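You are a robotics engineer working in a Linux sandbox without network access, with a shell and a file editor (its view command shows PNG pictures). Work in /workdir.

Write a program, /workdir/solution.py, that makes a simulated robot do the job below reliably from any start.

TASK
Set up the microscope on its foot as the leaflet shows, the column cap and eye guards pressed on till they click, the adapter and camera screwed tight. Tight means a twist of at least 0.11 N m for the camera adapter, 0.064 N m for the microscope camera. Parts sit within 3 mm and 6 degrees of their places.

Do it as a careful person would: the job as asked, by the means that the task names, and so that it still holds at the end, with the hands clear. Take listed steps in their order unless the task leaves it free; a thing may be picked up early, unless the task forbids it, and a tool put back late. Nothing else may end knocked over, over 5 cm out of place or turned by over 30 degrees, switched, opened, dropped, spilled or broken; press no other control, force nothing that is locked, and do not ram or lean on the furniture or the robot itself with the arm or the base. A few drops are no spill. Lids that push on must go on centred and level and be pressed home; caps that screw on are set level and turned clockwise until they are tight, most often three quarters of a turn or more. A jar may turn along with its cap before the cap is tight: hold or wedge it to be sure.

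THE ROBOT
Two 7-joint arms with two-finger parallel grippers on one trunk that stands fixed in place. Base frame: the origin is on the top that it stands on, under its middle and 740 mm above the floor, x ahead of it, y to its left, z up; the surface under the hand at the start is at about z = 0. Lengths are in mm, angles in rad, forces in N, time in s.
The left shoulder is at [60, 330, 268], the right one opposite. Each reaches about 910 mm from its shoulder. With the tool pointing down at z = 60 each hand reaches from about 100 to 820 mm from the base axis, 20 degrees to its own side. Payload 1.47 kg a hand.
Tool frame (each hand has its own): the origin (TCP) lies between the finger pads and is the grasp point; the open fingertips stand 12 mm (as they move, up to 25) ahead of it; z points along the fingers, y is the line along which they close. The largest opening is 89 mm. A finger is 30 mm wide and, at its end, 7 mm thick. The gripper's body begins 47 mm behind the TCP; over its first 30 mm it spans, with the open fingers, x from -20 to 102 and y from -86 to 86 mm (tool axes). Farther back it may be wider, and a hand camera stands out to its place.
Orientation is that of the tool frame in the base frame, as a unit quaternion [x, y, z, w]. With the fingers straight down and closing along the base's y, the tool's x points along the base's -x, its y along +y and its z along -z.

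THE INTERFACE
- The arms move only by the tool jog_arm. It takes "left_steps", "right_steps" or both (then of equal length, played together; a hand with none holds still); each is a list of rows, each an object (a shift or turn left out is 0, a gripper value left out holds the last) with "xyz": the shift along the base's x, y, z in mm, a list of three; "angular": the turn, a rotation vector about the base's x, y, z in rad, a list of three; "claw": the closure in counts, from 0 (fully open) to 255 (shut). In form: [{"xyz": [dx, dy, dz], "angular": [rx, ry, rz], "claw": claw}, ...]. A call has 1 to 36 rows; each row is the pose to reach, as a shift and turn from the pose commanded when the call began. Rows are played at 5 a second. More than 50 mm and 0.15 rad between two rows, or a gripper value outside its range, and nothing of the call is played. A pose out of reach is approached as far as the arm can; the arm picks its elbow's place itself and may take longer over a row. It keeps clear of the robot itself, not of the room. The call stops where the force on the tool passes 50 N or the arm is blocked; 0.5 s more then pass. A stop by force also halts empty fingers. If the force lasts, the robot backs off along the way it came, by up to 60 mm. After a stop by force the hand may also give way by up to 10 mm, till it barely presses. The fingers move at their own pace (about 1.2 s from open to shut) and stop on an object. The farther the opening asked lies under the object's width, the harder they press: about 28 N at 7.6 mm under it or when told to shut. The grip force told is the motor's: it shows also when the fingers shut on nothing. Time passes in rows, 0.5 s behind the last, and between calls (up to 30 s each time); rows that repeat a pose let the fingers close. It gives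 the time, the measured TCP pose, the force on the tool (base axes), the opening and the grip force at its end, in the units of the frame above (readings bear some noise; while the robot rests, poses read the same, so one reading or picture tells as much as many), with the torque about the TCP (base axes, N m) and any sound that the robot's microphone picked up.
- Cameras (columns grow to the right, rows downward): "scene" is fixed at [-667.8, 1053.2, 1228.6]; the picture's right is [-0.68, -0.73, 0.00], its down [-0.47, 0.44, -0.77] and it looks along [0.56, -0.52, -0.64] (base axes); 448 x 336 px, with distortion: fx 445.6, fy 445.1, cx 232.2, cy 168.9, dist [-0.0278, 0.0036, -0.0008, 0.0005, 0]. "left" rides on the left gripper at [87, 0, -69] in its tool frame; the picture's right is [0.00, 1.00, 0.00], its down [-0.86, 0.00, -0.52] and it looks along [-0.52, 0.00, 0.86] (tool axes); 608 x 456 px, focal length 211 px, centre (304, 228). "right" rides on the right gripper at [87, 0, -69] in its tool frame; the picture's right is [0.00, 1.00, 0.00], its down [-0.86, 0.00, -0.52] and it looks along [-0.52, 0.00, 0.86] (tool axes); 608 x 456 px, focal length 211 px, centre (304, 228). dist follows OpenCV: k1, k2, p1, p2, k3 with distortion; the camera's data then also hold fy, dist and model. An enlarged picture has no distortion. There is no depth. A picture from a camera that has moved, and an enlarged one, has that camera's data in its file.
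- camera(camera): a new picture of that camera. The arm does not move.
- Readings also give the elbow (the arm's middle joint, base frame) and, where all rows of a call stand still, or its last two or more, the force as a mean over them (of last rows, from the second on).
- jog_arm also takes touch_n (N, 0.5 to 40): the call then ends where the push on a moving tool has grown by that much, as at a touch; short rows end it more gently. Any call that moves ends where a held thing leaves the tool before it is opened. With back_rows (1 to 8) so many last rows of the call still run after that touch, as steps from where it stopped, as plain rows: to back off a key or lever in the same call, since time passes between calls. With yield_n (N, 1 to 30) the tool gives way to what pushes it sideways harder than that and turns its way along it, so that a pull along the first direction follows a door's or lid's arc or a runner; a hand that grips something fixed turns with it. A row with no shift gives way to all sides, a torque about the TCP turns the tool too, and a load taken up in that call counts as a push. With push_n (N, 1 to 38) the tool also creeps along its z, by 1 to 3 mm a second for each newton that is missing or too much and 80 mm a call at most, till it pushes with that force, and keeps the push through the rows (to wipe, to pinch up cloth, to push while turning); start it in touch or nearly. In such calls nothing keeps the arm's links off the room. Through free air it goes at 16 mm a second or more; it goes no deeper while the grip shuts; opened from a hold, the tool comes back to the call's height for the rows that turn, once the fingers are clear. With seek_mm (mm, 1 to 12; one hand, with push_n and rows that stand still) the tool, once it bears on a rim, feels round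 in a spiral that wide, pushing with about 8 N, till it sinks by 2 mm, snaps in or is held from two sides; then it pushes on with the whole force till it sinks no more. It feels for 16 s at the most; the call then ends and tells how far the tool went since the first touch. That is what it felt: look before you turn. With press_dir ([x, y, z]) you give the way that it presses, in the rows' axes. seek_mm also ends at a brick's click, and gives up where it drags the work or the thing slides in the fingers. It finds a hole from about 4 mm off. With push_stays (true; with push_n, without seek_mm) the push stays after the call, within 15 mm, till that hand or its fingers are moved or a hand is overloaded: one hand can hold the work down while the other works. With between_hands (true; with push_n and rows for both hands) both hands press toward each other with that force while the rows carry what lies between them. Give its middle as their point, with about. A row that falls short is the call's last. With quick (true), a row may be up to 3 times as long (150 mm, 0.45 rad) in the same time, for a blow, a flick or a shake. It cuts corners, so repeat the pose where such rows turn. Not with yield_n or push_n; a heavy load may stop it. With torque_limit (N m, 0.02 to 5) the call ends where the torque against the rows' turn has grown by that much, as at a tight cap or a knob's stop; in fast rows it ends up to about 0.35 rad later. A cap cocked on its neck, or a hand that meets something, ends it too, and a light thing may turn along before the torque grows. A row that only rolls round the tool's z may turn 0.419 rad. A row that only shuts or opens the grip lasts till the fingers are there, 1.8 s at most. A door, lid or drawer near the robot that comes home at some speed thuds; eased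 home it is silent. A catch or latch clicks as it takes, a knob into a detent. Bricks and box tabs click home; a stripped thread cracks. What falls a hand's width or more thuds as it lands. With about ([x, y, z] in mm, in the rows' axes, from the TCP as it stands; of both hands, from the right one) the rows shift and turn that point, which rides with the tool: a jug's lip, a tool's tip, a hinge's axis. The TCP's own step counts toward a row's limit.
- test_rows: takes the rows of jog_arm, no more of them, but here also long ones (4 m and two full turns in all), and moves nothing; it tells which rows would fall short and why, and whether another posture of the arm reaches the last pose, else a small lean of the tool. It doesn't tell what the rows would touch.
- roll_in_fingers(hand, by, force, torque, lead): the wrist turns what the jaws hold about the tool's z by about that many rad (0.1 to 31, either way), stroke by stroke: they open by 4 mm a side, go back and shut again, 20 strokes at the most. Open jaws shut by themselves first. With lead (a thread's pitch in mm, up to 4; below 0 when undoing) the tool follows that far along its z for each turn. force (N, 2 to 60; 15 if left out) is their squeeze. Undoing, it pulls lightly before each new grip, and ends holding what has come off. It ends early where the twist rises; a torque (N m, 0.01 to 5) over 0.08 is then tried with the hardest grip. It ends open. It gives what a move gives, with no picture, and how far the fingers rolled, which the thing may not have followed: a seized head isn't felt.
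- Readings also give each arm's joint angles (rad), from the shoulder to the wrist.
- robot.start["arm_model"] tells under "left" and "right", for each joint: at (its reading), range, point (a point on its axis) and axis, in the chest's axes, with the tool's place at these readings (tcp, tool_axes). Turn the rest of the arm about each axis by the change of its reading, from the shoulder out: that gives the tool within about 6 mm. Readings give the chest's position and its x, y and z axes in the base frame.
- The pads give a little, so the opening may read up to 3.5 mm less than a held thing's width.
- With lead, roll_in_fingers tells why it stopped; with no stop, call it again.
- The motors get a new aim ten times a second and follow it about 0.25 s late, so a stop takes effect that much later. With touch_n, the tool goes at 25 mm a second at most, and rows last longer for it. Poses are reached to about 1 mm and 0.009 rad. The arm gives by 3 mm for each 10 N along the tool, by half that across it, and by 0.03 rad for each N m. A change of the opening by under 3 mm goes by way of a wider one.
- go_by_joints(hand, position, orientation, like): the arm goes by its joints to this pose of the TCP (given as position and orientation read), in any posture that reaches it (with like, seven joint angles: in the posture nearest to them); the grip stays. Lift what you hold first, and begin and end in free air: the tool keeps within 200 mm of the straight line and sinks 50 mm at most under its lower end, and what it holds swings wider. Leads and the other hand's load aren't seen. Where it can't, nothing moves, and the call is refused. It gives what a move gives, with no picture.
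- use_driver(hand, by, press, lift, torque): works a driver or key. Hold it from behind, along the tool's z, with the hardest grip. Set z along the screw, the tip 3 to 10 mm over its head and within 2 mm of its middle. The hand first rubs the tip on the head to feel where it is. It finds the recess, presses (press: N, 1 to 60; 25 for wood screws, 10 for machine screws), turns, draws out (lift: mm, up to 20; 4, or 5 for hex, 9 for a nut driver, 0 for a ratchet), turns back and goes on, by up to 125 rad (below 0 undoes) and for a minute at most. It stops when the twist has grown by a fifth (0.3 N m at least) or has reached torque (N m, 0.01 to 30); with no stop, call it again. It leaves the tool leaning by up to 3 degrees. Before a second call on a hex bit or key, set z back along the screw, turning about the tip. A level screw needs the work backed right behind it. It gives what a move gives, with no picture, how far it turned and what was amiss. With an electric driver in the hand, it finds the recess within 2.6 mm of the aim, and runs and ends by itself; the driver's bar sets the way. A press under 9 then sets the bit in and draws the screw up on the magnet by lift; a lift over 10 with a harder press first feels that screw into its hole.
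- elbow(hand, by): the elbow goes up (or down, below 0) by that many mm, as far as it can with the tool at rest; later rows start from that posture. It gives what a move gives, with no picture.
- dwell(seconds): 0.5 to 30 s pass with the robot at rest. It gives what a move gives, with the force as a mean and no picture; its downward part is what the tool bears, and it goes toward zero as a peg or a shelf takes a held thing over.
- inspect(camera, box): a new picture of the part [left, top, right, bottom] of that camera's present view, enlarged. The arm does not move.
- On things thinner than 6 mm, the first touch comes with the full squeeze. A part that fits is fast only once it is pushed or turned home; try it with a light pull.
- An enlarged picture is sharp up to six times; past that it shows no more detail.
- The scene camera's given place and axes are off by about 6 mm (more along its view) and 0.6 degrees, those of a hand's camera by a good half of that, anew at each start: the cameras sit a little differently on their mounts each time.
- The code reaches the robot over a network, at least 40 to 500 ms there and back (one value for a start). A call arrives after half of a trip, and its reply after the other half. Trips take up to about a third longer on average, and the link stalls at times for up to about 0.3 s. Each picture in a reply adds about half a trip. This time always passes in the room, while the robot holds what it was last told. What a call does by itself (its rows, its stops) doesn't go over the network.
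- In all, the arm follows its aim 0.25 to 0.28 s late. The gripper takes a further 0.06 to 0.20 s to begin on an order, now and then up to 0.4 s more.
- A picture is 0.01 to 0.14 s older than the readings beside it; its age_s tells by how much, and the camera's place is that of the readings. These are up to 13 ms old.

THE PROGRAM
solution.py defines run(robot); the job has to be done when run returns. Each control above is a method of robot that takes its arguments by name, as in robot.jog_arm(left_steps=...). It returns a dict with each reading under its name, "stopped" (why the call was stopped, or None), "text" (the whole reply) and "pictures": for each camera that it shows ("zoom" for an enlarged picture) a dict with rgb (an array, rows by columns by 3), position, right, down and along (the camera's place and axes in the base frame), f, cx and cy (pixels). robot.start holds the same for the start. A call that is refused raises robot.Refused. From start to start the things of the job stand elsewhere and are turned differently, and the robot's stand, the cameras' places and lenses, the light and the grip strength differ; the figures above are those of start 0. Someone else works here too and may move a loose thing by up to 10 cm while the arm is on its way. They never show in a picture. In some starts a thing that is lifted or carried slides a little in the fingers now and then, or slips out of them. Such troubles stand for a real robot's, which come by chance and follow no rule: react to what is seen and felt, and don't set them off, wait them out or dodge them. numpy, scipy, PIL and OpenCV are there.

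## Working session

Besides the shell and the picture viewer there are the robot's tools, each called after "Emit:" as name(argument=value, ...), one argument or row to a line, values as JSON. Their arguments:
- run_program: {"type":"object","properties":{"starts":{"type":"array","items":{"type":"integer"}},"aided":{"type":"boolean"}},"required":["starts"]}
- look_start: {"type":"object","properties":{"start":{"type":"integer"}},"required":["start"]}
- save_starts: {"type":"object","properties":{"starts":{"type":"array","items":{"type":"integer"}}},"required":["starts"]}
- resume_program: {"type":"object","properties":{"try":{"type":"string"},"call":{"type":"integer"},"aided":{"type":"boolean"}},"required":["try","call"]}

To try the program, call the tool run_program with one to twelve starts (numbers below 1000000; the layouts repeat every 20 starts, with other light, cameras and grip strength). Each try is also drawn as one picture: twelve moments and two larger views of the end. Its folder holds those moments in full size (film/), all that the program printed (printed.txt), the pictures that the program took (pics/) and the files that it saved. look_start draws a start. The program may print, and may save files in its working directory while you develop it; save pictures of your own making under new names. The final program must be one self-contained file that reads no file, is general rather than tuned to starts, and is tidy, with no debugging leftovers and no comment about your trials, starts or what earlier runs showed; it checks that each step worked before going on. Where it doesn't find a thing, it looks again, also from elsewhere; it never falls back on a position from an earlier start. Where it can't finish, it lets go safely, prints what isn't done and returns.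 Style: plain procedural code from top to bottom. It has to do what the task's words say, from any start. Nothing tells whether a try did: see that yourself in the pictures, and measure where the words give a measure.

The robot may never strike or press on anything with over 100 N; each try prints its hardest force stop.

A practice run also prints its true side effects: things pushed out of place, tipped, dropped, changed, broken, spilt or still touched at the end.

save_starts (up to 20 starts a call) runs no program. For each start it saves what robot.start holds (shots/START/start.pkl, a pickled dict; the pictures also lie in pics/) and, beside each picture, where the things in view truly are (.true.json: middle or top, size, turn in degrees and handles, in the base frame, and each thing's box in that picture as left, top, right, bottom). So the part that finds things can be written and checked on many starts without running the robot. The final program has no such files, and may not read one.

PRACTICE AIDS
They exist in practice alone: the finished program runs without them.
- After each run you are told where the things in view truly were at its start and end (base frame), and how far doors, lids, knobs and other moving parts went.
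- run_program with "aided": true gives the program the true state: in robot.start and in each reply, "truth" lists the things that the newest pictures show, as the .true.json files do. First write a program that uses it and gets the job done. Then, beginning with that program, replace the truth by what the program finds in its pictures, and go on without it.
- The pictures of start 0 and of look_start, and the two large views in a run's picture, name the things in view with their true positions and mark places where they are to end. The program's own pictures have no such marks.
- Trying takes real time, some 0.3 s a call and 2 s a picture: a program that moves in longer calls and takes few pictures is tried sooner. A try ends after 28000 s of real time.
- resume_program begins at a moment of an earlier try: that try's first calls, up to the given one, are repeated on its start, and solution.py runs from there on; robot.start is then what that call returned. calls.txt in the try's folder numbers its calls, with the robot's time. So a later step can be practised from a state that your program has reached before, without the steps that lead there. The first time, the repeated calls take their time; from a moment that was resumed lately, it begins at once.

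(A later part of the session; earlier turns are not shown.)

Emit:
run_program(
  starts=[40,41,42,43,44,45,46,47,48,49,50,51],
  aided=true,
)

```text
start 40: the program ran to its end; ended at 220 s after 79 calls; force stops 0; side effects: none; picture: runs/019_start40/film.png
truly, at the start (base frame, mm): microscope foot middle [370.0, 150.0, 39.0], turned -90.0 degrees; board clamp middle [391.0, 311.0, 8.0], turned -48.0 degrees; practice board middle [272.0, 405.0, 14.0], turned -90.0 degrees; spot lamp middle [237.0, 310.0, 34.0], turned 9.0 degrees; spot lamp middle [472.0, 434.0, 34.0], turned 157.0 degrees; microscope column middle [628.0, 376.0, 97.0], turned 4.0 degrees; spacer sleeve middle [379.0, 538.0, 18.0], turned -127.0 degrees; focus bracket middle [575.0, 251.0, 32.0], turned 100.0 degrees; zoom body middle [153.0, 190.0, 48.0], turned 173.0 degrees; prism head middle [443.0, -68.0, 35.0], turned 63.0 degrees; microscope eyepiece middle [225.0, 5.0, 25.0], turned -176.0 degrees; microscope eyepiece middle [452.0, -213.0, 25.0], turned 121.0 degrees; column cap middle [509.0, 363.0, 7.0], turned -41.0 degrees; eye guard middle [175.0, 74.0, 7.0], turned 180.0 degrees; eye guard middle [134.0, -257.0, 7.0], turned -137.0 degrees; camera adapter middle [341.0, -53.0, 18.0], turned -91.0 degrees
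truly, at the end (base frame, mm): microscope foot middle [370.0, 150.0, 39.0], turned -90.0 degrees; board clamp middle [355.0, 150.0, 26.0], turned 90.0 degrees; practice board middle [375.0, 263.0, 2.0], turned -90.0 degrees; spot lamp middle [237.0, 310.0, 34.0], turned 9.0 degrees; spot lamp middle [472.0, 434.0, 34.0], turned 157.0 degrees; microscope column middle [628.0, 376.0, 97.0], turned 4.0 degrees; spacer sleeve middle [379.0, 538.0, 18.0], turned -127.0 degrees; focus bracket middle [575.0, 251.0, 32.0], turned 100.0 degrees; zoom body middle [153.0, 190.0, 48.0], turned 173.0 degrees; prism head middle [443.0, -68.0, 35.0], turned 63.0 degrees; microscope eyepiece middle [225.0, 5.0, 25.0], turned -176.0 degrees; microscope eyepiece middle [452.0, -213.0, 25.0], turned 121.0 degrees; column cap middle [509.0, 363.0, 7.0], turned -41.0 degrees; eye guard middle [175.0, 74.0, 7.0], turned 180.0 degrees; eye guard middle [134.0, -257.0, 7.0], turned -137.0 degrees; camera adapter middle [341.0, -53.0, 18.0], turned -91.0 degrees
Not done: board, lamp, lamp, column, sleeve, bracket, cap, zoom, head, eyepiece, eyepiece, guard, guard, adapter, camera

start 41: the program ran to its end; ended at 1559 s after 592 calls; force stops 0; side effects: none; picture: runs/019_start41/film.png
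truly, at the start (base frame, mm): microscope foot middle [367.0, 47.0, 39.0], turned -97.0 degrees; board clamp middle [196.0, 210.0, 8.0], turned 140.0 degrees; practice board middle [272.0, 305.0, 14.0], turned -90.0 degrees; spot lamp middle [564.0, 246.0, 34.0], turned -134.0 degrees; spot lamp middle [140.0, 450.0, 34.0], turned 11.0 degrees; microscope column middle [477.0, 260.0, 97.0], turned 168.0 degrees; spacer sleeve middle [536.0, 148.0, 18.0], turned 9.0 degrees; focus bracket middle [374.0, 378.0, 32.0], turned -175.0 degrees; zoom body middle [369.0, -381.0, 48.0], turned 74.0 degrees; prism head middle [435.0, -168.0, 35.0], turned -81.0 degrees; microscope eyepiece middle [177.0, -97.0, 25.0], turned 124.0 degrees; microscope eyepiece middle [340.0, -197.0, 25.0], turned -80.0 degrees; column cap middle [459.0, 461.0, 7.0], turned -38.0 degrees; eye guard middle [304.0, -113.0, 7.0], turned 99.0 degrees; eye guard middle [437.0, -291.0, 7.0], turned -20.0 degrees; camera adapter middle [260.0, -375.0, 18.0], turned 116.0 degrees
truly, at the end (base frame, mm): microscope foot middle [367.0, 47.0, 39.0], turned -97.0 degrees; board clamp middle [353.0, 49.0, 26.0], turned 83.0 degrees; practice board middle [353.0, 49.0, 32.0], turned -97.0 degrees; spot lamp middle [346.0, -8.0, 52.0], turned 83.0 degrees; spot lamp middle [360.0, 105.0, 52.0], turned -98.0 degrees; microscope column middle [446.0, 37.0, 115.0], turned 83.0 degrees; spacer sleeve middle [447.0, 37.0, 96.0], turned 83.0 degrees; focus bracket middle [392.0, 44.0, 145.0], turned -97.0 degrees; zoom body middle [352.0, 49.0, 151.0], turned -99.0 degrees; prism head middle [345.0, 50.0, 219.0], turned -98.0 degrees; microscope eyepiece middle [310.0, 86.0, 248.0], turned 137.0 degrees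; microscope eyepiece middle [302.0, 24.0, 248.0], turned -8.0 degrees; column cap middle [445.0, 37.0, 211.0], turned -64.0 degrees; eye guard middle [295.0, 88.0, 269.0], turned 79.0 degrees; eye guard middle [286.0, 27.0, 269.0], turned -165.0 degrees; camera adapter middle [372.0, 46.0, 251.0], turned -20.0 degrees
The microscope is set up.

start 42: the program ran to its end; ended at 1562 s after 634 calls; force stops 0; side effects: none; picture: runs/019_start42/film.png
truly, at the start (base frame, mm): microscope foot middle [177.0, -130.0, 39.0], turned 15.0 degrees; board clamp middle [334.0, -71.0, 8.0], turned 80.0 degrees; practice board middle [222.0, 55.0, 14.0], turned -90.0 degrees; spot lamp middle [393.0, 102.0, 34.0], turned 20.0 degrees; spot lamp middle [409.0, 228.0, 34.0], turned 97.0 degrees; microscope column middle [286.0, 124.0, 97.0], turned -2.0 degrees; spacer sleeve middle [116.0, 194.0, 18.0], turned 169.0 degrees; focus bracket middle [599.0, -10.0, 32.0], turned 102.0 degrees; zoom body middle [503.0, -140.0, 48.0], turned 151.0 degrees; prism head middle [421.0, -433.0, 35.0], turned 92.0 degrees; microscope eyepiece middle [403.0, -329.0, 25.0], turned -172.0 degrees; column cap middle [476.0, 48.0, 7.0], turned 106.0 degrees; eye guard middle [400.0, -597.0, 7.0], turned 120.0 degrees; eye guard middle [226.0, -306.0, 7.0], turned -115.0 degrees; camera adapter middle [337.0, -410.0, 18.0], turned 179.0 degrees; microscope camera middle [381.0, -252.0, 20.0], turned 34.0 degrees
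truly, at the end (base frame, mm): microscope foot middle [176.0, -125.0, 39.0], turned 14.0 degrees; board clamp middle [180.0, -140.0, 26.0], turned -166.0 degrees; practice board middle [181.0, -140.0, 32.0], turned 14.0 degrees; spot lamp middle [235.0, -126.0, 52.0], turned -166.0 degrees; spot lamp middle [125.0, -153.0, 52.0], turned 15.0 degrees; microscope column middle [157.0, -48.0, 115.0], turned 14.0 degrees; spacer sleeve middle [157.0, -48.0, 96.0], turned -166.0 degrees; focus bracket middle [171.0, -100.0, 145.0], turned 14.0 degrees; zoom body middle [181.0, -141.0, 151.0], turned 12.0 degrees; prism head middle [183.0, -147.0, 219.0], turned 13.0 degrees; microscope eyepiece middle [161.0, -193.0, 248.0], turned 48.0 degrees; microscope eyepiece middle [222.0, -179.0, 248.0], turned 22.0 degrees; column cap middle [157.0, -49.0, 211.0], turned -168.0 degrees; eye guard middle [225.0, -194.0, 269.0], turned -175.0 degrees; eye guard middle [165.0, -208.0, 269.0], turned 50.0 degrees; camera adapter middle [177.0, -121.0, 251.0], turned 158.0 degrees
The microscope is set up.

start 43: the program ran to its end; ended at 1603 s after 475 calls; force stops 0; side effects: none; picture: runs/019_start43/film.png
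truly, at the start (base frame, mm): microscope foot middle [297.0, 193.0, 39.0], turned -88.0 degrees; board clamp middle [169.0, 370.0, 8.0], turned -127.0 degrees; practice board middle [272.0, 405.0, 14.0], turned -90.0 degrees; spot lamp middle [431.0, 439.0, 34.0], turned -159.0 degrees; spot lamp middle [329.0, 565.0, 34.0], turned -128.0 degrees; microscope column middle [499.0, 570.0, 97.0], turned 165.0 degrees; spacer sleeve middle [484.0, 175.0, 18.0], turned -1.0 degrees; focus bracket middle [515.0, 336.0, 32.0], turned 75.0 degrees; zoom body middle [178.0, -21.0, 48.0], turned -159.0 degrees; prism head middle [384.0, -28.0, 35.0], turned -131.0 degrees; microscope eyepiece middle [255.0, -239.0, 25.0], turned -64.0 degrees; microscope eyepiece middle [494.0, -58.0, 25.0], turned 143.0 degrees; column cap middle [359.0, 331.0, 7.0], turned 156.0 degrees; eye guard middle [498.0, 47.0, 7.0], turned 100.0 degrees; eye guard middle [363.0, -175.0, 7.0], turned 160.0 degrees; camera adapter middle [170.0, -220.0, 18.0], turned 8.0 degrees
truly, at the end (base frame, mm): microscope foot middle [297.0, 193.0, 39.0], turned -88.0 degrees; board clamp middle [282.0, 193.0, 26.0], turned 92.0 degrees; practice board middle [282.0, 193.0, 32.0], turned -88.0 degrees; spot lamp middle [280.0, 250.0, 52.0], turned -88.0 degrees; spot lamp middle [285.0, 136.0, 52.0], turned 92.0 degrees; microscope column middle [530.0, 258.0, 21.0], turned 8.0 degrees; spacer sleeve middle [453.0, 247.0, 24.0], turned -172.0 degrees; focus bracket middle [590.0, 236.0, 63.0], turned -160.0 degrees; zoom body middle [178.0, -21.0, 48.0], turned -159.0 degrees; prism head middle [384.0, -28.0, 35.0], turned -131.0 degrees; microscope eyepiece middle [255.0, -239.0, 25.0], turned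 -64.0 degrees; microscope eyepiece middle [494.0, -58.0, 25.0], turned 143.0 degrees; column cap middle [359.0, 331.0, 7.0], turned 156.0 degrees; eye guard middle [498.0, 47.0, 7.0], turned 100.0 degrees; eye guard middle [363.0, -175.0, 7.0], turned 160.0 degrees; camera adapter middle [170.0, -220.0, 18.0], turned 8.0 degrees
Not done: bracket, cap, zoom, head, eyepiece, eyepiece, guard, guard, adapter, camera

start 44: the program ran to its end; ended at 797 s after 264 calls; force stops 0; side effects: none; picture: runs/019_start44/film.png
truly, at the start (base frame, mm): microscope foot middle [367.0, -138.0, 39.0], turned -93.0 degrees; board clamp middle [355.0, 217.0, 8.0], turned -86.0 degrees; practice board middle [272.0, 105.0, 14.0], turned -90.0 degrees; spot lamp middle [134.0, 187.0, 34.0], turned 82.0 degrees; spot lamp middle [462.0, 198.0, 34.0], turned -85.0 degrees; microscope column middle [424.0, 9.0, 97.0], turned 30.0 degrees; spacer sleeve middle [589.0, 115.0, 18.0], turned 0.0 degrees; focus bracket middle [573.0, -28.0, 32.0], turned -172.0 degrees; zoom body middle [154.0, -148.0, 48.0], turned 100.0 degrees; prism head middle [370.0, -397.0, 35.0], turned -109.0 degrees; microscope eyepiece middle [142.0, -452.0, 25.0], turned -25.0 degrees; microscope eyepiece middle [433.0, -492.0, 25.0], turned -2.0 degrees; column cap middle [541.0, 266.0, 7.0], turned 64.0 degrees; eye guard middle [470.0, -280.0, 7.0], turned -135.0 degrees; eye guard middle [214.0, -361.0, 7.0], turned 158.0 degrees; camera adapter middle [174.0, -267.0, 18.0], turned -116.0 degrees
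truly, at the end (base frame, mm): microscope foot middle [367.0, -138.0, 39.0], turned -93.0 degrees; board clamp middle [377.0, -146.0, 30.0], turned 110.0 degrees; practice board middle [272.0, 105.0, 14.0], turned -90.0 degrees; spot lamp middle [134.0, 187.0, 34.0], turned 82.0 degrees; spot lamp middle [462.0, 198.0, 34.0], turned -85.0 degrees; microscope column middle [424.0, 9.0, 97.0], turned 30.0 degrees; spacer sleeve middle [589.0, 115.0, 18.0], turned 0.0 degrees; focus bracket middle [573.0, -28.0, 32.0], turned -172.0 degrees; zoom body middle [154.0, -148.0, 48.0], turned 100.0 degrees; prism head middle [370.0, -397.0, 35.0], turned -109.0 degrees; microscope eyepiece middle [142.0, -452.0, 25.0], turned -25.0 degrees; microscope eyepiece middle [433.0, -492.0, 25.0], turned -2.0 degrees; column cap middle [541.0, 266.0, 7.0], turned 64.0 degrees; eye guard middle [470.0, -280.0, 7.0], turned -135.0 degrees; eye guard middle [214.0, -361.0, 7.0], turned 158.0 degrees; camera adapter middle [174.0, -267.0, 18.0], turned -116.0 degrees
Not done: clamp, board, lamp, lamp, column, sleeve, bracket, cap, zoom, head, eyepiece, eyepiece, guard, guard, adapter, camera

start 45: the program ran to its end; ended at 1192 s after 516 calls; force stops 0; side effects: none; picture: runs/019_start45/film.png
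truly, at the start (base frame, mm): microscope foot middle [401.0, -344.0, 39.0], turned -92.0 degrees; board clamp middle [214.0, -303.0, 8.0], turned -125.0 degrees; practice board middle [272.0, -95.0, 14.0], turned -90.0 degrees; spot lamp middle [351.0, -48.0, 34.0], turned 138.0 degrees; spot lamp middle [433.0, 58.0, 34.0], turned -163.0 degrees; microscope column middle [383.0, -186.0, 97.0], turned -40.0 degrees; focus bracket middle [553.0, -94.0, 32.0], turned 83.0 degrees; zoom body middle [394.0, -641.0, 48.0], turned -41.0 degrees; prism head middle [421.0, -523.0, 35.0], turned 172.0 degrees; microscope eyepiece middle [413.0, -740.0, 25.0], turned -54.0 degrees; microscope eyepiece middle [220.0, -515.0, 25.0], turned 4.0 degrees; column cap middle [641.0, -276.0, 7.0], turned -68.0 degrees; eye guard middle [255.0, -571.0, 7.0], turned 127.0 degrees; eye guard middle [156.0, -416.0, 7.0], turned -143.0 degrees; camera adapter middle [120.0, -578.0, 18.0], turned 166.0 degrees; microscope camera middle [273.0, -724.0, 20.0], turned 12.0 degrees
truly, at the end (base frame, mm): microscope foot middle [402.0, -344.0, 39.0], turned -92.0 degrees; board clamp middle [386.0, -343.0, 26.0], turned 88.0 degrees; practice board middle [386.0, -343.0, 32.0], turned -92.0 degrees; spot lamp middle [385.0, -401.0, 52.0], turned 88.0 degrees; spot lamp middle [388.0, -287.0, 52.0], turned -91.0 degrees; microscope column middle [481.0, -347.0, 115.0], turned 88.0 degrees; spacer sleeve middle [481.0, -346.0, 96.0], turned -92.0 degrees; focus bracket middle [427.0, -345.0, 145.0], turned -92.0 degrees; zoom body middle [386.0, -345.0, 151.0], turned -93.0 degrees; prism head middle [379.0, -345.0, 219.0], turned -92.0 degrees; microscope eyepiece middle [339.0,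 -374.0, 248.0], turned 34.0 degrees; microscope eyepiece middle [341.0, -312.0, 248.0], turned -53.0 degrees; column cap middle [480.0, -347.0, 211.0], turned -62.0 degrees; eye guard middle [323.0, -374.0, 269.0], turned 119.0 degrees; eye guard middle [326.0, -312.0, 269.0], turned 119.0 degrees; camera adapter middle [406.0, -346.0, 251.0], turned -170.0 degrees
The microscope is set up.

start 46: the program ran to its end; ended at 481 s after 189 calls; force stops 0; side effects: none; picture: runs/019_start46/film.png
truly, at the start (base frame, mm): microscope foot middle [349.0, -97.0, 39.0], turned -89.0 degrees; board clamp middle [327.0, 221.0, 8.0], turned -115.0 degrees; practice board middle [222.0, 155.0, 14.0], turned -90.0 degrees; spot lamp middle [444.0, 164.0, 34.0], turned -72.0 degrees; spot lamp middle [386.0, 320.0, 34.0], turned -134.0 degrees; microscope column middle [47.0, 217.0, 97.0], turned 42.0 degrees; spacer sleeve middle [521.0, 116.0, 18.0], turned 18.0 degrees; focus bracket middle [392.0, 47.0, 32.0], turned -89.0 degrees; zoom body middle [339.0, -398.0, 48.0], turned 59.0 degrees; prism head middle [392.0, -258.0, 35.0], turned -94.0 degrees; microscope eyepiece middle [216.0, -217.0, 25.0], turned 103.0 degrees; microscope eyepiece middle [226.0, -342.0, 25.0], turned 2.0 degrees; column cap middle [117.0, 211.0, 7.0], turned -69.0 degrees; eye guard middle [233.0, -493.0, 7.0], turned 169.0 degrees; eye guard middle [127.0, -178.0, 7.0], turned -164.0 degrees; camera adapter middle [159.0, -92.0, 18.0], turned 73.0 degrees
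truly, at the end (base frame, mm): microscope foot middle [349.0, -97.0, 39.0], turned -89.0 degrees; board clamp middle [334.0, -98.0, 26.0], turned 91.0 degrees; practice board middle [334.0, -98.0, 32.0], turned -89.0 degrees; spot lamp middle [333.0, -41.0, 52.0], turned -88.0 degrees; spot lamp middle [335.0, -155.0, 52.0], turned 91.0 degrees; microscope column middle [47.0, 217.0, 97.0], turned 42.0 degrees; spacer sleeve middle [521.0, 116.0, 18.0], turned 18.0 degrees; focus bracket middle [392.0, 47.0, 32.0], turned -89.0 degrees; zoom body middle [339.0, -398.0, 48.0], turned 59.0 degrees; prism head middle [392.0, -258.0, 35.0], turned -94.0 degrees; microscope eyepiece middle [216.0, -217.0, 25.0], turned 103.0 degrees; microscope eyepiece middle [226.0, -342.0, 25.0], turned 2.0 degrees; column cap middle [117.0, 211.0, 7.0], turned -69.0 degrees; eye guard middle [233.0, -493.0, 7.0], turned 169.0 degrees; eye guard middle [127.0, -178.0, 7.0], turned -164.0 degrees; camera adapter middle [159.0, -92.0, 18.0], turned 73.0 degrees
Not done: column, sleeve, bracket, cap, zoom, head, eyepiece, eyepiece, guard, guard, adapter, camera

start 47: the program ran to its end; ended at 1231 s after 501 calls; force stops 0; side effects: none; picture: runs/019_start47/film.png
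truly, at the start (base frame, mm): microscope foot middle [373.0, -38.0, 39.0], turned -90.0 degrees; board clamp middle [229.0, 111.0, 8.0], turned 61.0 degrees; practice board middle [272.0, 205.0, 14.0], turned -90.0 degrees; spot lamp middle [575.0, 189.0, 34.0], turned -172.0 degrees; spot lamp middle [331.0, 360.0, 34.0], turned 54.0 degrees; microscope column middle [638.0, 250.0, 97.0], turned -51.0 degrees; spacer sleeve middle [503.0, 120.0, 18.0], turned -36.0 degrees; focus bracket middle [635.0, 60.0, 32.0], turned 26.0 degrees; zoom body middle [177.0, -5.0, 48.0], turned 77.0 degrees; prism head middle [444.0, -216.0, 35.0], turned -116.0 degrees; microscope eyepiece middle [203.0, -139.0, 25.0], turned -116.0 degrees; eye guard middle [169.0, -394.0, 7.0], turned 83.0 degrees; eye guard middle [429.0, -464.0, 7.0], turned 119.0 degrees; camera adapter middle [284.0, -159.0, 18.0], turned 160.0 degrees; microscope camera middle [379.0, -392.0, 20.0], turned -131.0 degrees; leaflet middle [644.0, -298.0, 133.0], turned -92.0 degrees
truly, at the end (base frame, mm): microscope foot middle [373.0, -38.0, 39.0], turned -90.0 degrees; board clamp middle [358.0, -38.0, 26.0], turned 91.0 degrees; practice board middle [358.0, -38.0, 32.0], turned -89.0 degrees; spot lamp middle [358.0, 19.0, 52.0], turned -90.0 degrees; spot lamp middle [359.0, -95.0, 52.0], turned 90.0 degrees; microscope column middle [453.0, -37.0, 115.0], turned -90.0 degrees; spacer sleeve middle [453.0, -37.0, 96.0], turned -90.0 degrees; focus bracket middle [398.0, -37.0, 145.0], turned -90.0 degrees; zoom body middle [358.0, -37.0, 151.0], turned -90.0 degrees; prism head middle [352.0, -37.0, 219.0], turned -88.0 degrees; microscope eyepiece middle [311.0, -8.0, 248.0], turned 2.0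 degrees; microscope eyepiece middle [313.0, -69.0, 248.0], turned -2.0 degrees; column cap middle [452.0, -37.0, 211.0], turned 136.0 degrees; eye guard middle [295.0, -8.0, 269.0], turned 20.0 degrees; eye guard middle [297.0, -70.0, 269.0], turned 30.0 degrees; camera adapter middle [378.0, -36.0, 251.0], turned 170.0 degrees
The microscope is set up.

start 48: the program ran to its end; ended at 392 s after 140 calls; force stops 0; side effects: none; picture: runs/019_start48/film.png
truly, at the start (base frame, mm): microscope foot middle [380.0, -237.0, 39.0], turned -79.0 degrees; board clamp middle [122.0, -176.0, 8.0], turned 30.0 degrees; practice board middle [272.0, 55.0, 14.0], turned -90.0 degrees; spot lamp middle [554.0, -47.0, 34.0], turned 32.0 degrees; spot lamp middle [418.0, 60.0, 34.0], turned -107.0 degrees; microscope column middle [361.0, 107.0, 97.0], turned -80.0 degrees; spacer sleeve middle [633.0, 6.0, 18.0], turned -27.0 degrees; focus bracket middle [397.0, -53.0, 32.0], turned -92.0 degrees; zoom body middle [278.0, -473.0, 48.0], turned -90.0 degrees; prism head middle [429.0, -430.0, 35.0], turned 71.0 degrees; microscope eyepiece middle [183.0, -579.0, 25.0], turned 104.0 degrees; microscope eyepiece middle [501.0, -552.0, 25.0], turned 70.0 degrees; column cap middle [254.0, 142.0, 7.0], turned -78.0 degrees; eye guard middle [495.0, -616.0, 7.0], turned 103.0 degrees; eye guard middle [213.0, -256.0, 7.0], turned 167.0 degrees; camera adapter middle [142.0, -263.0, 18.0], turned -106.0 degrees
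truly, at the end (base frame, mm): microscope foot middle [380.0, -237.0, 39.0], turned -79.0 degrees; board clamp middle [365.0, -240.0, 26.0], turned 102.0 degrees; practice board middle [365.0, -240.0, 32.0], turned -79.0 degrees; spot lamp middle [554.0, -47.0, 34.0], turned 32.0 degrees; spot lamp middle [418.0, 60.0, 34.0], turned -107.0 degrees; microscope column middle [361.0, 107.0, 97.0], turned -80.0 degrees; spacer sleeve middle [633.0, 6.0, 18.0], turned -27.0 degrees; focus bracket middle [397.0, -53.0, 32.0], turned -92.0 degrees; zoom body middle [278.0, -473.0, 48.0], turned -90.0 degrees; prism head middle [429.0, -430.0, 35.0], turned 71.0 degrees; microscope eyepiece middle [183.0, -579.0, 25.0], turned 104.0 degrees; microscope eyepiece middle [501.0, -552.0, 25.0], turned 70.0 degrees; column cap middle [254.0, 142.0, 7.0], turned -78.0 degrees; eye guard middle [495.0, -616.0, 7.0], turned 103.0 degrees; eye guard middle [213.0, -256.0, 7.0], turned 167.0 degrees; camera adapter middle [142.0, -263.0, 18.0], turned -106.0 degrees
Not done: lamp, lamp, column, sleeve, bracket, cap, zoom, head, eyepiece, eyepiece, guard, guard, adapter, camera

start 49: the program ran to its end; ended at 403 s after 124 calls; force stops 0; side effects: none; picture: runs/019_start49/film.png
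truly, at the start (base frame, mm): microscope foot middle [392.0, 20.0, 39.0], turned -89.0 degrees; board clamp middle [182.0, 330.0, 8.0], turned 104.0 degrees; practice board middle [272.0, 305.0, 14.0], turned -90.0 degrees; spot lamp middle [415.0, 160.0, 34.0], turned 102.0 degrees; spot lamp middle [177.0, 121.0, 34.0], turned 56.0 degrees; microscope column middle [569.0, 28.0, 97.0], turned -166.0 degrees; spacer sleeve middle [555.0, 205.0, 18.0], turned 28.0 degrees; focus bracket middle [403.0, 251.0, 32.0], turned -91.0 degrees; zoom body middle [168.0, -204.0, 48.0], turned -12.0 degrees; prism head middle [312.0, -168.0, 35.0], turned 114.0 degrees; microscope eyepiece middle [448.0, -321.0, 25.0], turned 91.0 degrees; microscope eyepiece middle [315.0, -342.0, 25.0], turned 1.0 degrees; column cap middle [520.0, 359.0, 7.0], turned -47.0 degrees; eye guard middle [133.0, -25.0, 7.0], turned -176.0 degrees; eye guard middle [179.0, -283.0, 7.0], turned -88.0 degrees; camera adapter middle [433.0, -151.0, 18.0], turned -7.0 degrees
truly, at the end (base frame, mm): microscope foot middle [392.0, 20.0, 39.0], turned -89.0 degrees; board clamp middle [182.0, 330.0, 8.0], turned 104.0 degrees; practice board middle [272.0, 305.0, 14.0], turned -90.0 degrees; spot lamp middle [415.0, 160.0, 34.0], turned 102.0 degrees; spot lamp middle [177.0, 121.0, 34.0], turned 56.0 degrees; microscope column middle [569.0, 28.0, 97.0], turned -166.0 degrees; spacer sleeve middle [555.0, 205.0, 18.0], turned 28.0 degrees; focus bracket middle [403.0, 251.0, 32.0], turned -91.0 degrees; zoom body middle [168.0, -204.0, 48.0], turned -12.0 degrees; prism head middle [312.0, -168.0, 35.0], turned 114.0 degrees; microscope eyepiece middle [448.0, -321.0, 25.0], turned 91.0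 degrees; microscope eyepiece middle [315.0, -342.0, 25.0], turned 1.0 degrees; column cap middle [520.0, 359.0, 7.0], turned -47.0 degrees; eye guard middle [133.0, -25.0, 7.0], turned -176.0 degrees; eye guard middle [179.0, -283.0, 7.0], turned -88.0 degrees; camera adapter middle [433.0, -151.0, 18.0], turned -7.0 degrees
Not done: clamp, board, lamp, lamp, column, sleeve, bracket, cap, zoom, head, eyepiece, eyepiece, guard, guard, adapter, camera

start 50: the program ran to its end; ended at 212 s after 64 calls; force stops 0; side effects: none; picture: runs/019_start50/film.png
truly, at the start (base frame, mm): microscope foot middle [293.0, 67.0, 39.0], turned -88.0 degrees; board clamp middle [476.0, 388.0, 8.0], turned 95.0 degrees; practice board middle [272.0, 305.0, 14.0], turned -90.0 degrees; spot lamp middle [449.0, 308.0, 34.0], turned 175.0 degrees; spot lamp middle [545.0, 255.0, 34.0], turned -32.0 degrees; microscope column middle [530.0, 502.0, 97.0], turned -62.0 degrees; spacer sleeve middle [567.0, 174.0, 18.0], turned -74.0 degrees; focus bracket middle [356.0, 210.0, 32.0], turned -89.0 degrees; zoom body middle [231.0, -137.0, 48.0], turned -177.0 degrees; prism head middle [465.0, -249.0, 35.0], turned 87.0 degrees; microscope eyepiece middle [435.0, -346.0, 25.0], turned 40.0 degrees; microscope eyepiece middle [319.0, -139.0, 25.0], turned 109.0 degrees; column cap middle [335.0, 445.0, 7.0], turned 66.0 degrees; eye guard middle [240.0, -261.0, 7.0], turned -143.0 degrees; eye guard middle [385.0, -135.0, 7.0], turned -89.0 degrees; camera adapter middle [141.0, -229.0, 18.0], turned -88.0 degrees
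truly, at the end (base frame, mm): microscope foot middle [293.0, 67.0, 39.0], turned -88.0 degrees; board clamp middle [429.0, 473.0, 8.0], turned 93.0 degrees; practice board middle [272.0, 305.0, 14.0], turned -90.0 degrees; spot lamp middle [449.0, 308.0, 34.0], turned 175.0 degrees; spot lamp middle [545.0, 255.0, 34.0], turned -32.0 degrees; microscope column middle [530.0, 502.0, 97.0], turned -62.0 degrees; spacer sleeve middle [567.0, 174.0, 18.0], turned -74.0 degrees; focus bracket middle [356.0, 210.0, 32.0], turned -89.0 degrees; zoom body middle [231.0, -137.0, 48.0], turned -177.0 degrees; prism head middle [465.0, -249.0, 35.0], turned 87.0 degrees; microscope eyepiece middle [435.0, -346.0, 25.0], turned 40.0 degrees; microscope eyepiece middle [319.0, -139.0, 25.0], turned 109.0 degrees; column cap middle [335.0, 445.0, 7.0], turned 66.0 degrees; eye guard middle [240.0, -261.0, 7.0], turned -143.0 degrees; eye guard middle [385.0, -135.0, 7.0], turned -89.0 degrees; camera adapter middle [141.0, -229.0, 18.0], turned -88.0 degrees
Not done: clamp, board, lamp, lamp, column, sleeve, bracket, cap, zoom, head, eyepiece, eyepiece, guard, guard, adapter, camera

start 51: the program ran to its end; ended at 1019 s after 463 calls; force stops 0; side effects: none; picture: runs/019_start51/film.png
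truly, at the start (base frame, mm): microscope foot middle [263.0, -260.0, 39.0], turned 94.0 degrees; board clamp middle [138.0, -110.0, 8.0], turned 12.0 degrees; practice board middle [272.0, 5.0, 14.0], turned -90.0 degrees; spot lamp middle [428.0, 111.0, 34.0], turned -149.0 degrees; spot lamp middle [535.0, 9.0, 34.0], turned 167.0 degrees; microscope column middle [293.0, 121.0, 97.0], turned -81.0 degrees; spacer sleeve middle [479.0, -251.0, 18.0], turned 0.0 degrees; focus bracket middle [647.0, -109.0, 32.0], turned -169.0 degrees; zoom body middle [223.0, -418.0, 48.0], turned -20.0 degrees; prism head middle [364.0, -423.0, 35.0], turned -178.0 degrees; microscope eyepiece middle [223.0, -659.0, 25.0], turned 115.0 degrees; microscope eyepiece middle [443.0, -682.0, 25.0], turned 138.0 degrees; column cap middle [356.0, -86.0, 7.0], turned 79.0 degrees; eye guard middle [449.0, -522.0, 7.0], turned 118.0 degrees; eye guard middle [383.0, -683.0, 7.0], turned 93.0 degrees; camera adapter middle [406.0, -596.0, 18.0], turned 65.0 degrees
truly, at the end (base frame, mm): microscope foot middle [263.0, -260.0, 39.0], turned 94.0 degrees; board clamp middle [278.0, -258.0, 26.0], turned -86.0 degrees; practice board middle [278.0, -258.0, 32.0], turned 94.0 degrees; spot lamp middle [274.0, -202.0, 52.0], turned -85.0 degrees; spot lamp middle [283.0, -315.0, 52.0], turned 94.0 degrees; microscope column middle [184.0, -265.0, 115.0], turned -86.0 degrees; spacer sleeve middle [184.0, -265.0, 96.0], turned 94.0 degrees; focus bracket middle [238.0, -261.0, 145.0], turned 94.0 degrees; zoom body middle [280.0, -258.0, 151.0], turned 91.0 degrees; prism head middle [287.0, -258.0, 219.0], turned 92.0 degrees; microscope eyepiece middle [327.0, -287.0, 248.0],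 turned 168.0 degrees; microscope eyepiece middle [325.0, -225.0, 248.0], turned -106.0 degrees; column cap middle [185.0, -265.0, 211.0], turned 62.0 degrees; eye guard middle [343.0, -286.0, 269.0], turned -89.0 degrees; camera adapter middle [260.0, -258.0, 251.0], turned 151.0 degrees; microscope camera middle [261.0, -258.0, 283.0], turned -178.0 degrees
The microscope is set up.
```

```bash
cd /workdir; sort -k2 -n /tmp/mem.txt | tail -1; for d in runs/019*; do echo "$d $(tail -1 $d/log.txt)"; done; for s in 40 50 49; do echo "=== $s"; sed -n '/STEP/,$p' runs/019_start$s/log.txt | grep -v elbow | cut -c1-190 | tail -22; done
```

```text
20:29:15 2403 1584 14.45
runs/019_start40 79 t220 END real 491 cpu 77 rss 214
runs/019_start41 592 t1559 END real 2820 cpu 295 rss 215
runs/019_start42 634 t1562 END real 2752 cpu 166 rss 223
runs/019_start43 475 t1603 END real 2369 cpu 598 rss 218
runs/019_start44 264 t797 END real 1175 cpu 194 rss 220
runs/019_start45 516 t1192 END real 2259 cpu 152 rss 242
runs/019_start46 189 t481 END real 876 cpu 135 rss 216
runs/019_start47 501 t1231 END real 2240 cpu 153 rss 211
runs/019_start48 140 t392 END real 766 cpu 166 rss 222
runs/019_start49 124 t403 END real 672 cpu 90 rss 213
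runs/019_start50 64 t212 END real 449 cpu 63 rss 211
runs/019_start51 463 t1020 END real 1935 cpu 123 rss 221
=== 40
49 t150 travel left [391.5, 311.0, 101.3][-47.8, 0.0, -180.0] True None [-0.29, -1.21, 1.82] [0.05, -0.25, 0.01, 2.7, -0.0, 0.7, -0.77]
50 t150 seen clamp [391.3, 310.7, -0.0][132.3, -0.0, -0.0] 0.74 (0.4 0.13)
54 t159 gripped [-0.08, 0.12, -0.08] 54.1 27.1 [0.0, 0.0, 0.4]
57 t167 travel left [355.1, 149.7, 58.2][89.8, -0.1, -179.6] True None [1.32, -0.67, 1.38] [-0.05, -0.08, 0.61, 2.68, 0.1, 0.54, 2.04]
59 t168   held clamp [0.2, 0.6, 0.0][0.1, -0.1, -0.0] 0.81
59 t168   measured foot [-0.2, 1.0, 0.6][0.2, 0.0, -0.2] 0.83
61 t172 aligned [-0.08, 0.4, 5.4] [-0.7, 0.01, -1.6] [0.0, 0.01, -0.05] 54.1 
62 t174 touch [-0.17, 0.38, -0.4] [-0.4, 0.91, -0.9] [0.03, -0.01, -0.12] 54.1 stopped in row 6 (left hand): the force on the tool changed by as much as was asked; the commanded pose now lie
62 t174 RELEASE [356.2, 150.1, 18.2][-89.8, -0.2, 0.0] 54.1 stopped in row 6 (left hand): the force on the tool changed by as much as was asked; the commanded pose now lies on the row's line
65 t177   measured foot [0.2, -0.7, -0.8][0.0, -0.3, 0.7] 0.75
65 t177   seated clamp [-0.7, 0.3, 0.7][-0.2, 0.2, -0.5] 0.85
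65 t177 STEP 2 board 20:30:06 cpu 67 rss 214
65 t177 PLAN board 3.69 left [-0.0, 0.0, 23.7][-0.0, 0.0, 180.0] None
67 t187 travel left [271.9, 405.1, 110.7][-90.1, 0.0, 180.0] True None [0.16, 1.08, 0.09] [0.07, -0.83, -0.5, 3.0, -0.46, 0.95, -1.58]
68 t187 seen board [271.5, 404.6, 12.0][-89.7, 0.0, -0.0] 0.91 (0.68 0.41)
71 t194 gripped [0.37, -0.19, 0.09] 30.2 27.7 [0.3, -0.3, -0.7]
73 t198 travel left [355.7, 150.1, 69.2][-89.9, 0.1, -179.9] False stopped in row 10 (left hand): the held thing left the tool; the commanded pose is now the measured one [0.99, 96.18, 34.46
73 t198 LOST [356.7, 246.6, 79.9][-90.0, 0.2, -0.1] 0.1 stopped in row 10 (left hand): the held thing left the tool; the commanded pose is now the measured one
77 t202 recognise board [375.1, 263.0, 0.0][-90.4, 0.0, 0.0] 0.91 8
77 t202 PLAN board 16 None None None
79 t220 travel left [240.0, 620.0, 340.0][90.0, 0.0, -180.0] True None [-3.1, -2.0, -0.4] [-0.49, -0.52, -0.4, 2.17, -0.19, 1.47, 0.75]
79 t220 END real 491 cpu 77 rss 214
=== 50
49 t128 STEP 1 clamp 20:29:10 cpu 50 rss 210
49 t128 PLAN clamp 0.62 left [-0.0, 0.0, 26.3][-0.0, 0.0, 180.0] None
51 t168 travel left [475.4, 387.7, 101.3][95.1, -0.0, -180.0] True None [0.63, -0.06, -0.76] [-0.2, 0.04, 0.06, 2.4, -0.0, 0.7, 1.52]
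52 t168 seen clamp [477.2, 388.1, -0.0][94.9, 0.0, 0.0] 0.72 (1.89 0.13)
55 t176 gripped [-0.0, 0.67, -0.76] 0.0 22.4 [-0.1, 0.3, 0.0]
55 t176 MISSED clamp None [-0.0, 0.67, -0.76] 0.0
57 t180 PLAN clamp 0.62 left [-0.0, 0.0, 26.3][-0.0, 0.0, 180.0] None
59 t189 travel left [477.2, 388.1, 101.3][-85.1, -0.0, 180.0] True None [0.8, 1.87, 1.14] [-0.08, 0.04, -0.06, 2.39, 0.0, 0.71, -1.62]
60 t189 seen clamp [476.5, 387.0, -0.0][-84.3, -0.0, -0.0] 0.04 (1.34 0.81)
62 t189 recognise clamp [430.1, 469.1, 15.0][-86.5, 0.0, 180.0] 0.84 11
62 t189 PLAN clamp 16 None None None
64 t212 travel left [240.0, 620.0, 340.0][90.0, 0.0, -180.0] True None [-0.6, 1.5, 1.3] [-0.77, -0.47, -0.19, 2.15, -0.09, 1.46, 0.64]
64 t212 END real 449 cpu 63 rss 211
=== 49
89 t290 untangled left [239.7, 620.4, 400.0][90.2, 0.2, -180.0] [-0.99, -0.43, -0.02, 1.96, -0.01, 1.61, 0.57]
91 t298 travel left [183.1, 327.1, 103.4][103.5, -30.0, -180.0] False None [-0.67, 1.52, 67.03] [0.4, -1.06, 0.27, 2.97, -0.15, 1.58, 2.32]
91 t298 PLAN clamp 12.2 left [3.7, -0.0, 28.4][-0.0, 30.0, 180.0] (clamp [210.0, -90.0, 0.0][15.0, 0.0, 0.0])
94 t314 travel left [183.1, 327.1, 103.4][-76.5, 30.0, 180.0] False None [1.33, 0.22, 49.93] [0.4, -1.02, 0.28, 3.0, -0.14, 1.51, -0.8]
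96 t319 untangled left [240.0, 619.9, 400.1][90.2, -0.0, -179.8] [-0.99, -0.43, -0.02, 1.96, -0.01, 1.61, 0.57]
98 t328 travel left [183.1, 327.1, 103.4][-76.5, 30.0, 180.0] False None [0.73, 0.72, 54.53] [0.35, -1.05, 0.32, 3.0, -0.11, 1.52, -0.84]
98 t328 PLAN clamp 12.76 left [-3.7, 0.0, 28.4][-0.0, -30.0, 180.0] (clamp [210.0, -90.0, 0.0][-150.0, 0.0, 0.0])
101 t343 travel left [183.1, 327.1, 103.4][103.5, -30.0, -180.0] True None [1.03, -0.88, 3.53] [0.36, -0.92, 0.38, 3.1, -0.07, 1.31, 2.37]
105 t346 seen clamp [182.2, 330.5, -0.0][103.5, 0.0, 0.0] 0.69 (0.19 0.0)
106 t348 MISSED clamp None [1.31, -0.99, 79.03] 68.1
108 t350 PLAN clamp 14.7 left [3.7, -0.0, 28.4][-0.0, 30.0, 180.0] (clamp [210.0, -90.0, 0.0][15.0, 0.0, 0.0])
109 t355 travel left [183.1, 326.9, 103.4][-76.5, 30.0, 180.0] False None [1.51, -0.59, 148.83] [0.36, -1.06, 0.24, 2.74, -0.19, 1.78, 2.24]
111 t359 untangled left [239.8, 620.0, 400.3][90.0, 0.0, 179.8] [-0.98, -0.43, -0.02, 1.96, -0.01, 1.61, 0.56]
113 t368 travel left [183.1, 326.9, 103.4][-76.5, 30.0, 180.0] False None [-2.09, 0.91, 144.33] [0.15, -1.14, 0.38, 2.77, -0.11, 1.76, -1.07]
113 t368 PLAN clamp 15.26 left [-3.7, 0.0, 28.4][-0.0, -30.0, 180.0] (clamp [210.0, -90.0, 0.0][-150.0, 0.0, 0.0])
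116 t383 travel left [183.1, 326.9, 103.4][103.5, -30.0, -180.0] False None [-0.99, -0.99, 130.13] [0.28, -1.1, 0.32, 2.8, -0.14, 1.74, 2.19]
118 t387 untangled left [239.9, 620.0, 400.8][90.0, 0.2, 180.0] [-0.98, -0.43, -0.02, 1.96, -0.01, 1.61, 0.56]
120 t395 travel left [183.1, 326.9, 103.4][103.5, -30.0, -180.0] False None [-0.49, -2.39, 16.23] [0.35, -0.99, 0.39, 3.08, -0.05, 1.38, 2.34]
121 t396 travel left [240.0, 620.0, 340.0][90.0, 0.0, -180.0] False None [-57.1, -292.9, -157.6] [0.14, -1.17, 0.49, 2.94, 0.01, 1.59, 2.09]
123 t401 untangled left [239.9, 620.1, 400.2][89.8, 0.1, -179.9] [-0.98, -0.43, -0.03, 1.96, -0.01, 1.61, 0.56]
124 t403 travel left [240.0, 620.0, 340.0][90.0, 0.0, -180.0] True None [0.3, 0.0, -1.0] [-0.97, -0.46, -0.03, 2.16, -0.02, 1.44, 0.58]
124 t403 END real 672 cpu 90 rss 213
```

```bash
cd /workdir && sed -n '/STEP/,$p' runs/019_start49/log.txt | grep -v "elbow" | cut -c1-170 | head -16; for s in 48 46; do echo "=== $s";  grep -v elbow runs/019_start$s/log.txt | cut -c1-170 | tail -12; done
```

```text
49 t123 STEP 1 clamp 20:29:24 cpu 62 rss 213
49 t123 PLAN clamp 4.72 left [3.7, -0.0, 28.4][-0.0, 30.0, 180.0] (clamp [210.0, -90.0, 0.0][15.0, 0.0, 0.0])
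51 t160 travel left [182.9, 326.9, 103.4][-76.4, 30.0, 180.0] False None [0.62, 2.13, 129.13] [0.26, -1.11, 0.32, 2.81, -0.14, 1.73, -0.97]
53 t165 untangled left [239.9, 620.7, 400.1][90.3, 0.0, 180.0] [-0.99, -0.43, -0.02, 1.96, -0.01, 1.61, 0.57]
55 t174 travel left [182.9, 326.9, 103.4][-76.4, 30.0, 180.0] False None [-0.38, -0.97, 47.43] [0.36, -1.04, 0.33, 3.01, -0.1, 1.5, -0.83]
55 t174 PLAN clamp 5.29 left [-3.7, 0.0, 28.4][-0.0, -30.0, 180.0] (clamp [210.0, -90.0, 0.0][-150.0, 0.0, 0.0])
58 t190 travel left [182.9, 326.9, 103.4][103.6, -30.0, -180.0] False None [-1.48, -0.57, 66.03] [0.36, -1.06, 0.32, 2.97, -0.11, 1.57, 2.31]
60 t194 untangled left [240.9, 620.1, 400.3][90.2, 0.2, -180.0] [-0.98, -0.43, -0.02, 1.96, -0.01, 1.61, 0.57]
62 t203 travel left [182.9, 326.9, 103.4][103.6, -30.0, -180.0] False None [0.02, 0.03, 54.63] [0.34, -1.05, 0.35, 3.0, -0.1, 1.52, 2.29]
62 t203 PLAN clamp 7.22 left [3.7, -0.0, 28.4][-0.0, 30.0, 180.0] (clamp [210.0, -90.0, 0.0][15.0, 0.0, 0.0])
65 t218 travel left [182.9, 326.9, 103.4][-76.4, 30.0, 180.0] False None [-0.18, 0.13, 53.43] [0.34, -1.05, 0.34, 3.0, -0.09, 1.52, -0.85]
67 t223 untangled left [239.4, 620.1, 399.7][90.3, 0.2, -180.0] [-0.99, -0.43, -0.02, 1.96, -0.01, 1.61, 0.57]
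69 t231 travel left [182.9, 326.9, 103.4][-76.4, 30.0, 180.0] False None [-1.48, -0.67, 143.43] [0.15, -1.14, 0.39, 2.77, -0.1, 1.76, -1.06]
69 t231 PLAN clamp 7.79 left [-3.7, 0.0, 28.4][-0.0, -30.0, 180.0] (clamp [210.0, -90.0, 0.0][-150.0, 0.0, 0.0])
72 t247 travel left [182.9, 326.9, 103.4][103.6, -30.0, -180.0] True None [0.82, -1.37, 4.63] [0.34, -0.95, 0.4, 3.1, -0.05, 1.32, 2.35]
76 t250 seen clamp [182.2, 330.7, -0.0][103.5, 0.0, 0.0] 0.68 (0.28 0.08)
=== 48
127 t336 STEP 3 lamp 20:35:06 cpu 144 rss 222
127 t336 PLAN lamp 0.94 left [2.0, 0.0, 33.3][-0.0, 0.0, 180.0] None
131 t358 travel left [549.6, -49.6, 108.3][32.1, -0.0, 180.0] True None [-0.34, 1.67, -0.34] [0.34, 0.66, 0.42, 1.52, -0.3, 1.02, 1.4]
132 t358 seen lamp [556.1, -59.0, -0.0][33.0, 0.0, -0.0] 0.42 (11.65 0.84)
134 t358 recognise lamp [435.2, 57.9, 19.6][73.8, -0.3, -101.2] 0.56 2
134 t358 PLAN lamp 0.71 left [2.0, 0.0, 33.3][-0.0, 0.0, 180.0] None
135 t369 travel left [549.8, -49.5, 108.3][31.4, -0.0, 180.0] True None [-0.86, -2.39, -0.74] [0.32, 0.68, 0.45, 1.51, -0.32, 1.03, 1.4]
136 t369 seen lamp [555.8, -59.3, -0.0][33.4, -0.0, 0.0] 0.43 (11.66 1.92)
138 t369 recognise lamp [435.2, 57.5, 19.5][73.6, -0.3, -101.2] 0.6 1
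138 t369 PLAN lamp 16 None None None
140 t392 travel left [240.0, 620.0, 340.0][90.0, 0.0, -180.0] True None [0.0, 0.2, 2.5] [-0.73, -0.48, -0.22, 2.15, -0.11, 1.46, 0.66]
140 t392 END real 766 cpu 166 rss 222
=== 46
178 t454   measured foot [1.0, 0.1, 1.6][-0.2, -0.2, 0.5] 0.9
181 t458 aligned [-0.03, 0.35, 17.17] [-0.49, 0.61, -0.2] [0.04, -0.0, 0.01] 31.5 
182 t460 touch [0.06, -0.23, 11.27] [0.62, 0.89, 0.5] [0.01, -0.05, -0.02] 31.5 stopped in row 7 (left hand): the force on the tool changed by as much as was asked; the c
183 t463 push [0.11, -0.19, 11.16] [4.84, 1.97, 7.71] [0.09, -0.13, -0.0] 31.5 
184 t466 seek [0.59, 0.45, -0.49] [0.7, 0.08, 0.6] [0.03, -0.03, -0.02] 31.5 the left tool went since the first touch: [-0.8, 1.3, -11.5] | stopped in row 7 (left hand): 
184 t466 RELEASE [335.0, -161.7, 18.1][91.1, 1.6, -0.3] 31.5 the left tool went since the first touch: [-0.8, 1.3, -11.5] | stopped in row 7 (left hand): it sank and bear
187 t469   measured foot [-0.2, -0.4, -0.0][-0.1, 0.2, 0.2] 0.83
187 t469   seated lamp [0.2, -0.5, 0.2][-0.3, 0.4, 0.3] 0.86
187 t469 STEP 5 column 20:37:20 cpu 134 rss 216
187 t469 PLAN column 16 None None None
189 t481 travel left [240.0, 620.0, 340.0][90.0, 0.0, -180.0] True None [1.1, -2.2, 0.0] [-0.36, -0.55, -0.48, 2.16, -0.24, 1.48, 0.81]
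189 t481 END real 876 cpu 135 rss 216
```

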